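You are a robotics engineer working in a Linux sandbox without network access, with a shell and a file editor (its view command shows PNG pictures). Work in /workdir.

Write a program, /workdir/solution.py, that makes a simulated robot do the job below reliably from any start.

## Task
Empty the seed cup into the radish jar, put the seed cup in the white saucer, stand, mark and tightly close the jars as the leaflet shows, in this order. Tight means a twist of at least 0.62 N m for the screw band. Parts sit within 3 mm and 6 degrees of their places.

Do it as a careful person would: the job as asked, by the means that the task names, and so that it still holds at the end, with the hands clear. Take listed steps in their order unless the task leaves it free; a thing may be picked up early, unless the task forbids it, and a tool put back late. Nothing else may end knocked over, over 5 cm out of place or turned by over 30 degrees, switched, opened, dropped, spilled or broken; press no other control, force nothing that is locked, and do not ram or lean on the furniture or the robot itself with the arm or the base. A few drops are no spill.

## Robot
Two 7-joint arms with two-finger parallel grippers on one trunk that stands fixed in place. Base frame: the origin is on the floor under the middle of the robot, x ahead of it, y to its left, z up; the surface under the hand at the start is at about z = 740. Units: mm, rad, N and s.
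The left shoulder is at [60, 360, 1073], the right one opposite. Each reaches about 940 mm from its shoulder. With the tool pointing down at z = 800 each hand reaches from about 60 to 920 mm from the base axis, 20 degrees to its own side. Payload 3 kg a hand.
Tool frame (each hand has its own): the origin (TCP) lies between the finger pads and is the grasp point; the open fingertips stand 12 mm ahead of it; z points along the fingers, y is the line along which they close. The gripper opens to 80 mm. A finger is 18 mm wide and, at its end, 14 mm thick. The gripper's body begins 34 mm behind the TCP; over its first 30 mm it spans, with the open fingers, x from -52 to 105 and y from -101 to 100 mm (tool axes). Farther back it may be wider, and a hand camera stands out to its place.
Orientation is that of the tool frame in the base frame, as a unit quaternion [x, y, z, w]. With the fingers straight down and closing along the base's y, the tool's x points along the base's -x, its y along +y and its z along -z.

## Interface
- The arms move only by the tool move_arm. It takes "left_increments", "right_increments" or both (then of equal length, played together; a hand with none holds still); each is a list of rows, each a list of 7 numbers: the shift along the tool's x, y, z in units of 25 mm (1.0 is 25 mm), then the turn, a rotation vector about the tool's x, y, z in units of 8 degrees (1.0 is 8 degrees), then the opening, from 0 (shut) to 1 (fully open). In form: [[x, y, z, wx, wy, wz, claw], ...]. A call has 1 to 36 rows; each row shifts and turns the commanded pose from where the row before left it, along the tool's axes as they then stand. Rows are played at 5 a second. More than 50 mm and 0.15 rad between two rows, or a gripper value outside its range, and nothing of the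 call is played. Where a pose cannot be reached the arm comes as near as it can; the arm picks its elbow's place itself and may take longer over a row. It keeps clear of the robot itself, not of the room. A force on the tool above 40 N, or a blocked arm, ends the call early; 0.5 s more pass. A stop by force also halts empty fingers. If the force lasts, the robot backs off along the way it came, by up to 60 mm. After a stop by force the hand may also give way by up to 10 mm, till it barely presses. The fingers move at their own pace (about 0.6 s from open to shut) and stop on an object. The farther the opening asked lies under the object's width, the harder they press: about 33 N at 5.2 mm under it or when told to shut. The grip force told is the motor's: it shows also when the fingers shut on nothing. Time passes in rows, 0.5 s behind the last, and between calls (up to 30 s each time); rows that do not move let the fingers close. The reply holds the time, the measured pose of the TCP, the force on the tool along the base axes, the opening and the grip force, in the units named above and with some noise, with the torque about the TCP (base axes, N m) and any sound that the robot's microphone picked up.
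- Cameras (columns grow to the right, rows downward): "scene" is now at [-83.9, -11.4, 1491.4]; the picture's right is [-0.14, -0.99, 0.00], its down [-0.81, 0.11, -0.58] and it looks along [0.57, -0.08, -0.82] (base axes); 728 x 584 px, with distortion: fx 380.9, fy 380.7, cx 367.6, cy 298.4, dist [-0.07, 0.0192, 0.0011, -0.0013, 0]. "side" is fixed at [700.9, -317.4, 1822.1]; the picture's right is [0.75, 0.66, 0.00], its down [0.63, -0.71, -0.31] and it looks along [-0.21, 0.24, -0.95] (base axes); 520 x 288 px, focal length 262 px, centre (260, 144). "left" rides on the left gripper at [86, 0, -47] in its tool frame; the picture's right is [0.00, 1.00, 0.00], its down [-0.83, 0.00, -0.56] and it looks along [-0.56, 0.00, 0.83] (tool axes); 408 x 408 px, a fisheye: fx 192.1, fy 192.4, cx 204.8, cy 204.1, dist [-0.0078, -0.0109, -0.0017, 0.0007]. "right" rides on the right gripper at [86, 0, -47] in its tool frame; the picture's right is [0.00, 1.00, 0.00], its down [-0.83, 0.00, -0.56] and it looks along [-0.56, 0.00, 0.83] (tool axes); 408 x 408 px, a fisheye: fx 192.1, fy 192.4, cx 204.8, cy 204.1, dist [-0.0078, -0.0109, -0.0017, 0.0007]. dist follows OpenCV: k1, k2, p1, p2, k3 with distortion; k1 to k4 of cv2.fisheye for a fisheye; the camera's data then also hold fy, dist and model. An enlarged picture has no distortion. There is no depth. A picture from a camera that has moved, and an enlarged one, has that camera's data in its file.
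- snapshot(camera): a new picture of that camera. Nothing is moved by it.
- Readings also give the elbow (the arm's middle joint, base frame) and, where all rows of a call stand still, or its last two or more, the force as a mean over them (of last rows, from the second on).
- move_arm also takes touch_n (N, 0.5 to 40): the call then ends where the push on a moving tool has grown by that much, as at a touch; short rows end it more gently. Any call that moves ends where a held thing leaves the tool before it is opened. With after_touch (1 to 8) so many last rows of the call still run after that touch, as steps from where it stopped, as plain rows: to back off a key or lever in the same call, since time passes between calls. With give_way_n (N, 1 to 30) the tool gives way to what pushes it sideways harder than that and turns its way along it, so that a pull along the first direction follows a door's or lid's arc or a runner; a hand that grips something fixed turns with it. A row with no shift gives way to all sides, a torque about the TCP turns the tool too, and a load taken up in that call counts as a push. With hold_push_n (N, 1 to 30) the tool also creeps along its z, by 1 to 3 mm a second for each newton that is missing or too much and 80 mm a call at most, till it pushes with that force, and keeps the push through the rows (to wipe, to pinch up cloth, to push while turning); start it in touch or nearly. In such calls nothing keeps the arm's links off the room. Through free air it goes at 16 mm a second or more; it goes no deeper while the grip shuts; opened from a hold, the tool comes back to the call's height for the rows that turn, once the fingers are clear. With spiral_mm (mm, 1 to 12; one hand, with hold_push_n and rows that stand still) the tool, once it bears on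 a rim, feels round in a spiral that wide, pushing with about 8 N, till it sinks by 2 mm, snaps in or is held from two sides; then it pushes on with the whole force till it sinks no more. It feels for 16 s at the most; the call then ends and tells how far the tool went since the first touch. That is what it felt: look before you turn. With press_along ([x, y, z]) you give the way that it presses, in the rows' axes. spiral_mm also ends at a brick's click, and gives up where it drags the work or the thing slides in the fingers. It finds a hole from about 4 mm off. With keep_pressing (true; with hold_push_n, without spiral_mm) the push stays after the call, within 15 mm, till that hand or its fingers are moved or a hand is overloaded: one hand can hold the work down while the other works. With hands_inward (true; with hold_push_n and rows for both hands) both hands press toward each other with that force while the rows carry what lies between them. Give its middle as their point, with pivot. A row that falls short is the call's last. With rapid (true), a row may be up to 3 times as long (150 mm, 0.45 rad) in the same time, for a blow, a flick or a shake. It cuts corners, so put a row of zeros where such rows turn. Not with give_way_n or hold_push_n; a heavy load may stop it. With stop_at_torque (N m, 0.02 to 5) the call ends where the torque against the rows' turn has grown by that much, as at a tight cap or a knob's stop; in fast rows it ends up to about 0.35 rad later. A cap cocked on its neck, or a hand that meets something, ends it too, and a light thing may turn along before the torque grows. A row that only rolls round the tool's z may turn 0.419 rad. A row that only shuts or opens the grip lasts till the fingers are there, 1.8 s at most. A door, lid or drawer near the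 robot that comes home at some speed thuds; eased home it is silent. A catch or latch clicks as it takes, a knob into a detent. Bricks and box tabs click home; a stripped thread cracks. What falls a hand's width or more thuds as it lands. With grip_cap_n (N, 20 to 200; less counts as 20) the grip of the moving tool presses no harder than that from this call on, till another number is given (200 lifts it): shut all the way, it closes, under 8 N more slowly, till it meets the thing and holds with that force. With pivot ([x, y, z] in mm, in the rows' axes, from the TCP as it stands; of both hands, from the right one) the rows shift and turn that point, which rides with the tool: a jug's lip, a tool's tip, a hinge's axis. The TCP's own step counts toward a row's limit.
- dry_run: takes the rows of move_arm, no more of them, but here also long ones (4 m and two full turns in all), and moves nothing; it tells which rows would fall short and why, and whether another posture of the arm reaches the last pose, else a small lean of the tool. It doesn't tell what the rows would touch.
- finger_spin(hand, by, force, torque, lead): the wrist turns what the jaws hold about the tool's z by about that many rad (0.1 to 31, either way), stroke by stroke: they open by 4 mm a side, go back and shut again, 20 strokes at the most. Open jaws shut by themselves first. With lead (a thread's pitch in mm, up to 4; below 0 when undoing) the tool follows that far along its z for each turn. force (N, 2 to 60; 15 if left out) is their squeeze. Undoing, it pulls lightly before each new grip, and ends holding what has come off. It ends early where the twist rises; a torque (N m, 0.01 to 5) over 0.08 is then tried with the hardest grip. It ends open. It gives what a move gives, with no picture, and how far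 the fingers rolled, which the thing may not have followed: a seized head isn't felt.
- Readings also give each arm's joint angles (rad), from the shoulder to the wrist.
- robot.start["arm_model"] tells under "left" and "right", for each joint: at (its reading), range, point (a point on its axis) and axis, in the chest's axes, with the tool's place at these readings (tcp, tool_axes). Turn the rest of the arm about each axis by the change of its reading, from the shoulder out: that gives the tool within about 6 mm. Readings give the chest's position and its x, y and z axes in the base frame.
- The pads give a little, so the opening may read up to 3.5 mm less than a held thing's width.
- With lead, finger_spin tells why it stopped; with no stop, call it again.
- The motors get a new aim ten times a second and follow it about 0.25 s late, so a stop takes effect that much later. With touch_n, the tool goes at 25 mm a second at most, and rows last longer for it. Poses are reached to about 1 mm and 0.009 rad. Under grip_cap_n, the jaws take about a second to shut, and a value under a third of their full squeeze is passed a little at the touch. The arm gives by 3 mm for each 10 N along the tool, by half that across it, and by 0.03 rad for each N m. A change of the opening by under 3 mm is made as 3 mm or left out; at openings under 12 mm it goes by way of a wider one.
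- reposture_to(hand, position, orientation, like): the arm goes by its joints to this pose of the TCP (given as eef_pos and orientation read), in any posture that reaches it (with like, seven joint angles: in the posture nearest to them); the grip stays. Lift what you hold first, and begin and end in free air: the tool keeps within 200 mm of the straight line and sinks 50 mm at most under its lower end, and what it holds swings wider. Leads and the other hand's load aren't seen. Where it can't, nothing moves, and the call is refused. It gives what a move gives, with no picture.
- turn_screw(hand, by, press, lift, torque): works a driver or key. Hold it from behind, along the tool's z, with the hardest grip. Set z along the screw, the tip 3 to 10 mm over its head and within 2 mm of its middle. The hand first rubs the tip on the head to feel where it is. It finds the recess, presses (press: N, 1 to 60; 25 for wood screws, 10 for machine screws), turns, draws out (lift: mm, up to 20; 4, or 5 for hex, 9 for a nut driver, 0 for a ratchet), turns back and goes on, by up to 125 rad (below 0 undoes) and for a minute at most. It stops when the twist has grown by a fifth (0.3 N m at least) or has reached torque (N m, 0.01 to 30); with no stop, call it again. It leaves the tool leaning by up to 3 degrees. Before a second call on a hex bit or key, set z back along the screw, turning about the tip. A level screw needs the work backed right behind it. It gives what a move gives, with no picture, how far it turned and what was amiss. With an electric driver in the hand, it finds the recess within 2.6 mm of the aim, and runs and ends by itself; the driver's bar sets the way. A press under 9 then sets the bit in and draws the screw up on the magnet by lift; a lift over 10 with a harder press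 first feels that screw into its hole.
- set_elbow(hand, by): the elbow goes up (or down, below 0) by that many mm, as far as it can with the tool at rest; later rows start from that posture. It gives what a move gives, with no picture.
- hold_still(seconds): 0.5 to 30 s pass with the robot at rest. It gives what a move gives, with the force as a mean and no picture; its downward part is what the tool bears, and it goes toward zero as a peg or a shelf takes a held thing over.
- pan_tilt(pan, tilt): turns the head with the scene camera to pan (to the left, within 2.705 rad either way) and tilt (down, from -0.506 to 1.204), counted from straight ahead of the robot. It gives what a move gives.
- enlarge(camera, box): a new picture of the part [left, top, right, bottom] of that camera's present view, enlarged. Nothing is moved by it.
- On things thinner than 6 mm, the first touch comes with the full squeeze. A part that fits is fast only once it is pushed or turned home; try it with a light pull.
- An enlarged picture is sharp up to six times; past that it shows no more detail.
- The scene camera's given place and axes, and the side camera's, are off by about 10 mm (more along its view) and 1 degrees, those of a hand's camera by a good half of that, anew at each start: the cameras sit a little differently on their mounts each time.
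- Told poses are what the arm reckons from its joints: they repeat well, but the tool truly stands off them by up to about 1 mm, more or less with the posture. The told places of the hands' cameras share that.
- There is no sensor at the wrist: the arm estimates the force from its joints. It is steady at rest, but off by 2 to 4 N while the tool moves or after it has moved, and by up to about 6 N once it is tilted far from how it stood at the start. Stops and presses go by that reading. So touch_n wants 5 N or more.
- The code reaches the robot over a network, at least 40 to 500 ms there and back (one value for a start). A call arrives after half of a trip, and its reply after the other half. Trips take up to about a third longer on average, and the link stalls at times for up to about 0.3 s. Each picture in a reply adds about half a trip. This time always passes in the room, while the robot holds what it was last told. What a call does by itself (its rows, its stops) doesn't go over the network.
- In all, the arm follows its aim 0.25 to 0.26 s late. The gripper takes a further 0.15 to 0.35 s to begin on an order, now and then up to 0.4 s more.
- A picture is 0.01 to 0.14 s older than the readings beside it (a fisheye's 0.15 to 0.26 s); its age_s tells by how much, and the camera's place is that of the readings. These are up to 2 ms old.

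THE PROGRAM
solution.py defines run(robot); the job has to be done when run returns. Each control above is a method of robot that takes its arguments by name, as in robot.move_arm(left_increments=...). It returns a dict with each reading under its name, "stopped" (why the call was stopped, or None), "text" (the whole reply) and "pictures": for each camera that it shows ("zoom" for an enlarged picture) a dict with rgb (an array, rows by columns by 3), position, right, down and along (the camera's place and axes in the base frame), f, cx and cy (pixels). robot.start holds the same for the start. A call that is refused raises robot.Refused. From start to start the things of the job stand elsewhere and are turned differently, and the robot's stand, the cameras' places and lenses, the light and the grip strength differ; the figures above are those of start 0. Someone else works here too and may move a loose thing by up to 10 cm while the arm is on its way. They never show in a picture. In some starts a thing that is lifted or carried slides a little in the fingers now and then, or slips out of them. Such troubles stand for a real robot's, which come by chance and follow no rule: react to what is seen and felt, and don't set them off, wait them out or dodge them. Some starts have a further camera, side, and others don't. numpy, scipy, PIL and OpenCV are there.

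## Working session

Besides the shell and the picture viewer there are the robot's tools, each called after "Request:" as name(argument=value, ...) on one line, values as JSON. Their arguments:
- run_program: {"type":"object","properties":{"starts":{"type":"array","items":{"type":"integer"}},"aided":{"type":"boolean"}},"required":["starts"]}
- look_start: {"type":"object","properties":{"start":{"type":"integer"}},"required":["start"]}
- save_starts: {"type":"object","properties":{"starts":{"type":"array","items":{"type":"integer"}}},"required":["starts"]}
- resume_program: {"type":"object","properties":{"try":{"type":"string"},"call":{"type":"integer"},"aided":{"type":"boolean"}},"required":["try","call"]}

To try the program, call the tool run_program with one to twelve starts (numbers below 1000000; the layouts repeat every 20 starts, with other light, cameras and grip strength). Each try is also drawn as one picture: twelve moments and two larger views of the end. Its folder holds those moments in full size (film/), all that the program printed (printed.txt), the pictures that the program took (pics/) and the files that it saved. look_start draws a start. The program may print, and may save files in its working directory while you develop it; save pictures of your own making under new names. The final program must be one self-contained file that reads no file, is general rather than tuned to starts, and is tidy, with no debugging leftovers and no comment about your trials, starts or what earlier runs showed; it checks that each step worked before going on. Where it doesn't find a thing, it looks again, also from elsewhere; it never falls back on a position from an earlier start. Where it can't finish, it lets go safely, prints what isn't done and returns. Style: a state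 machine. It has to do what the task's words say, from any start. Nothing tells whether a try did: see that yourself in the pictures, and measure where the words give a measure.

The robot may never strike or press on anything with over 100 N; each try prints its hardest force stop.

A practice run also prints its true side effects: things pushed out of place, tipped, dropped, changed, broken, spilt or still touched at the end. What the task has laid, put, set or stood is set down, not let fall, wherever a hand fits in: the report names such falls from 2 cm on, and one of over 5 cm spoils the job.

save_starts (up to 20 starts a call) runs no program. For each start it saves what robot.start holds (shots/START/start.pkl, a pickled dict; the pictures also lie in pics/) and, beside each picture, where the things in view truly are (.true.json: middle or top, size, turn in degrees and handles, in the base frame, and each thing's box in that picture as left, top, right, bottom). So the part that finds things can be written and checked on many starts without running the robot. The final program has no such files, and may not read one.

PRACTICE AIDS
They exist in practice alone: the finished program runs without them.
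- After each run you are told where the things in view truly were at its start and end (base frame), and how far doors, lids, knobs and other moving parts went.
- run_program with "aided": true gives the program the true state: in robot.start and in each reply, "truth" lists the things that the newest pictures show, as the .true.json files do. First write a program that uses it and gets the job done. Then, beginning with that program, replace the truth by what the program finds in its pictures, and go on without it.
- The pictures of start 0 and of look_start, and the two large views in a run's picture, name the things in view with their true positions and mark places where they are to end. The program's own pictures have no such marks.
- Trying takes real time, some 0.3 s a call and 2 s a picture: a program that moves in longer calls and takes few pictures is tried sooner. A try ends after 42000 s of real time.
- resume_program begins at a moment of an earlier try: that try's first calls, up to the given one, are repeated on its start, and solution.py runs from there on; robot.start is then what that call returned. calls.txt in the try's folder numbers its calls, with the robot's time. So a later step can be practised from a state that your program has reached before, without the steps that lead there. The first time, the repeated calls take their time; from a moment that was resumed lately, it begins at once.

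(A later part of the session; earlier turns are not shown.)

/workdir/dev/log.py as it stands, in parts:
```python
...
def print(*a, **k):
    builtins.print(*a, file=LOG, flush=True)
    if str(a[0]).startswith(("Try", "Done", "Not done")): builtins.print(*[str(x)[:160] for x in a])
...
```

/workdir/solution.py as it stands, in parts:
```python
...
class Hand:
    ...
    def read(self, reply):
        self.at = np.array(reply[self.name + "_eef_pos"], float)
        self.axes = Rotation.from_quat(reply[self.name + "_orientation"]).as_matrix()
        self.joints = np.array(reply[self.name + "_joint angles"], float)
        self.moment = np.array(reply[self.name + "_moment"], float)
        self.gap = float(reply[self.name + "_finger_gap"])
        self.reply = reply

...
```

View /workdir/pics/end.png

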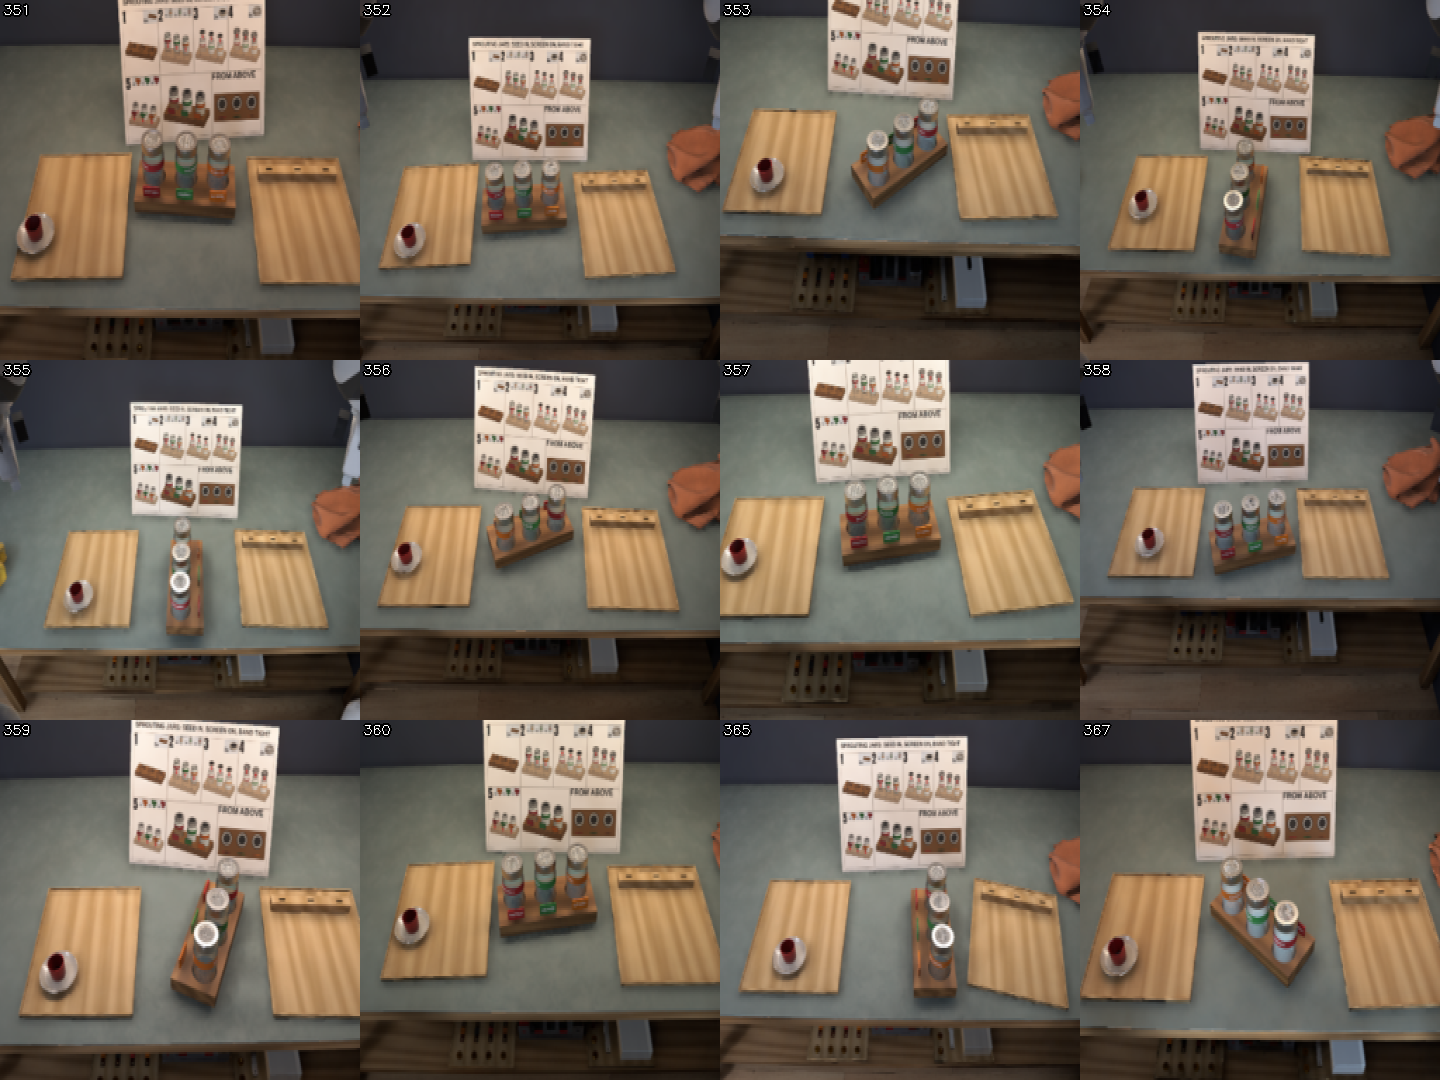

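```bash
cd /workdir && ls -la solution.py && wc -l solution.py && md5sum solution.py && python3 -c "import ast;ast.parse(open('solution.py').read());print('parses')" && grep -nE "open\(|pickle|truth|imwrite|np\.save|np\.load|imread" solution.py | head; ls; ls -d */*073* 2>/dev/null | head -20
```

```text
-rw-r--r-- 1 agent agent 102276 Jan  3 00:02 solution.py
2026 solution.py
ac5e507822880d1468cb4586a917021d  solution.py
parses
bak
build.py
dev
log.txt
mont.py
pics
runs
sheet.py
shots
solution.py
src
start0
runs/073_start351
runs/073_start352
runs/073_start353
runs/073_start354
runs/073_start355
runs/073_start356
runs/073_start357
runs/073_start358
runs/073_start359
runs/073_start360
runs/073_start365
runs/073_start367
```

View /workdir/pics/end.png

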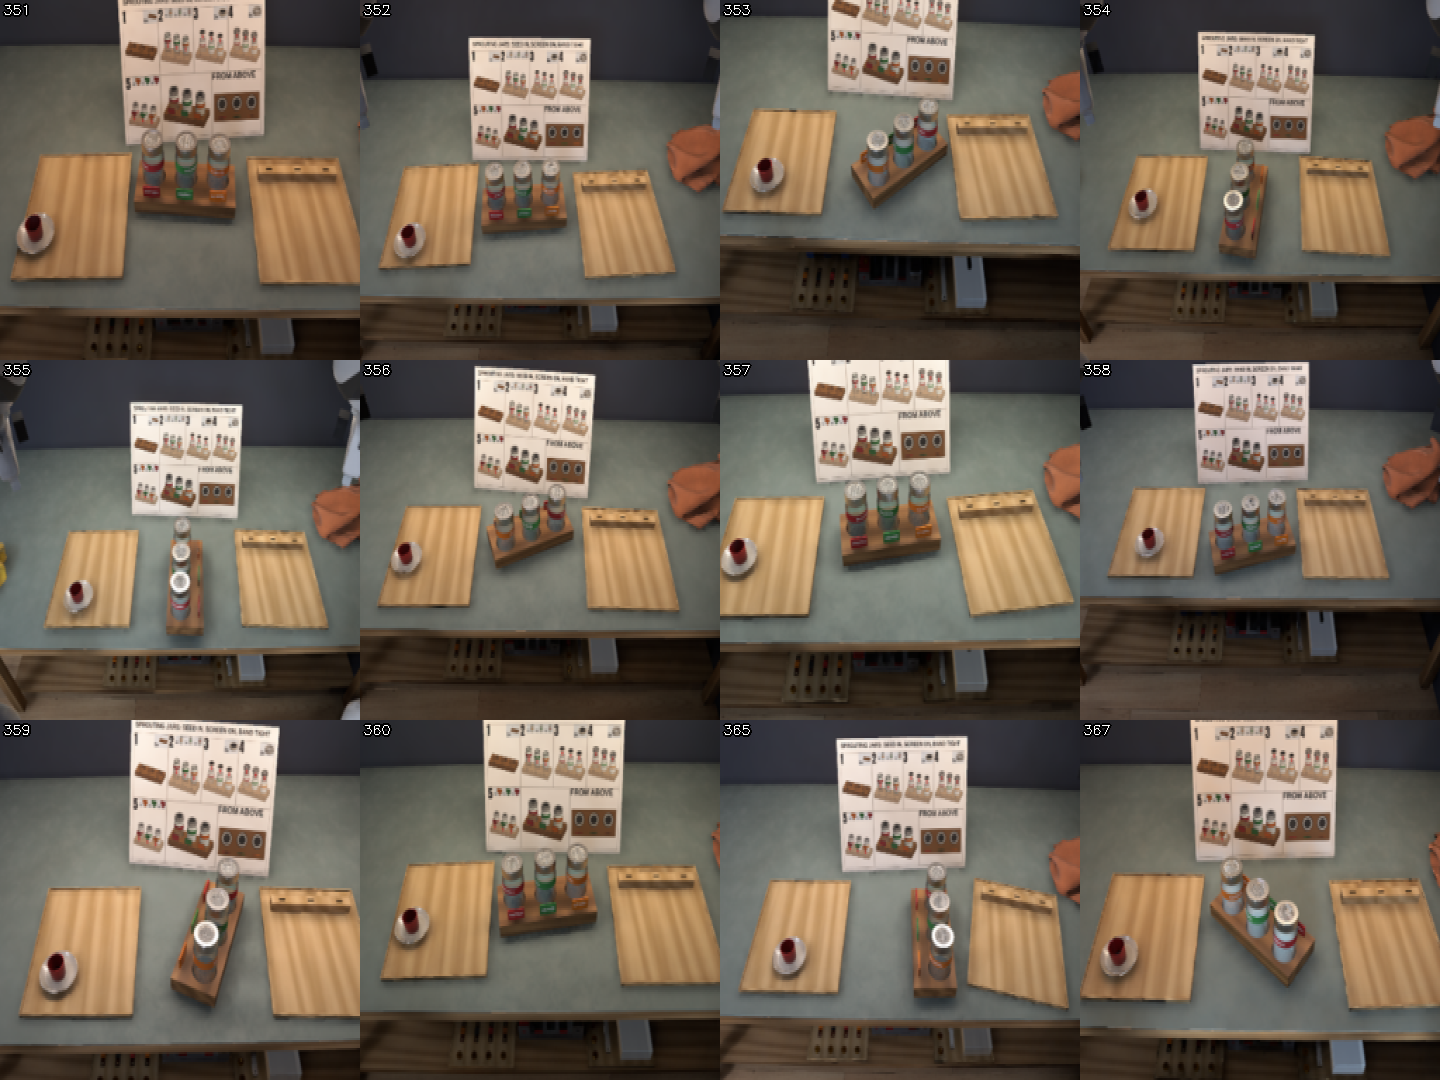

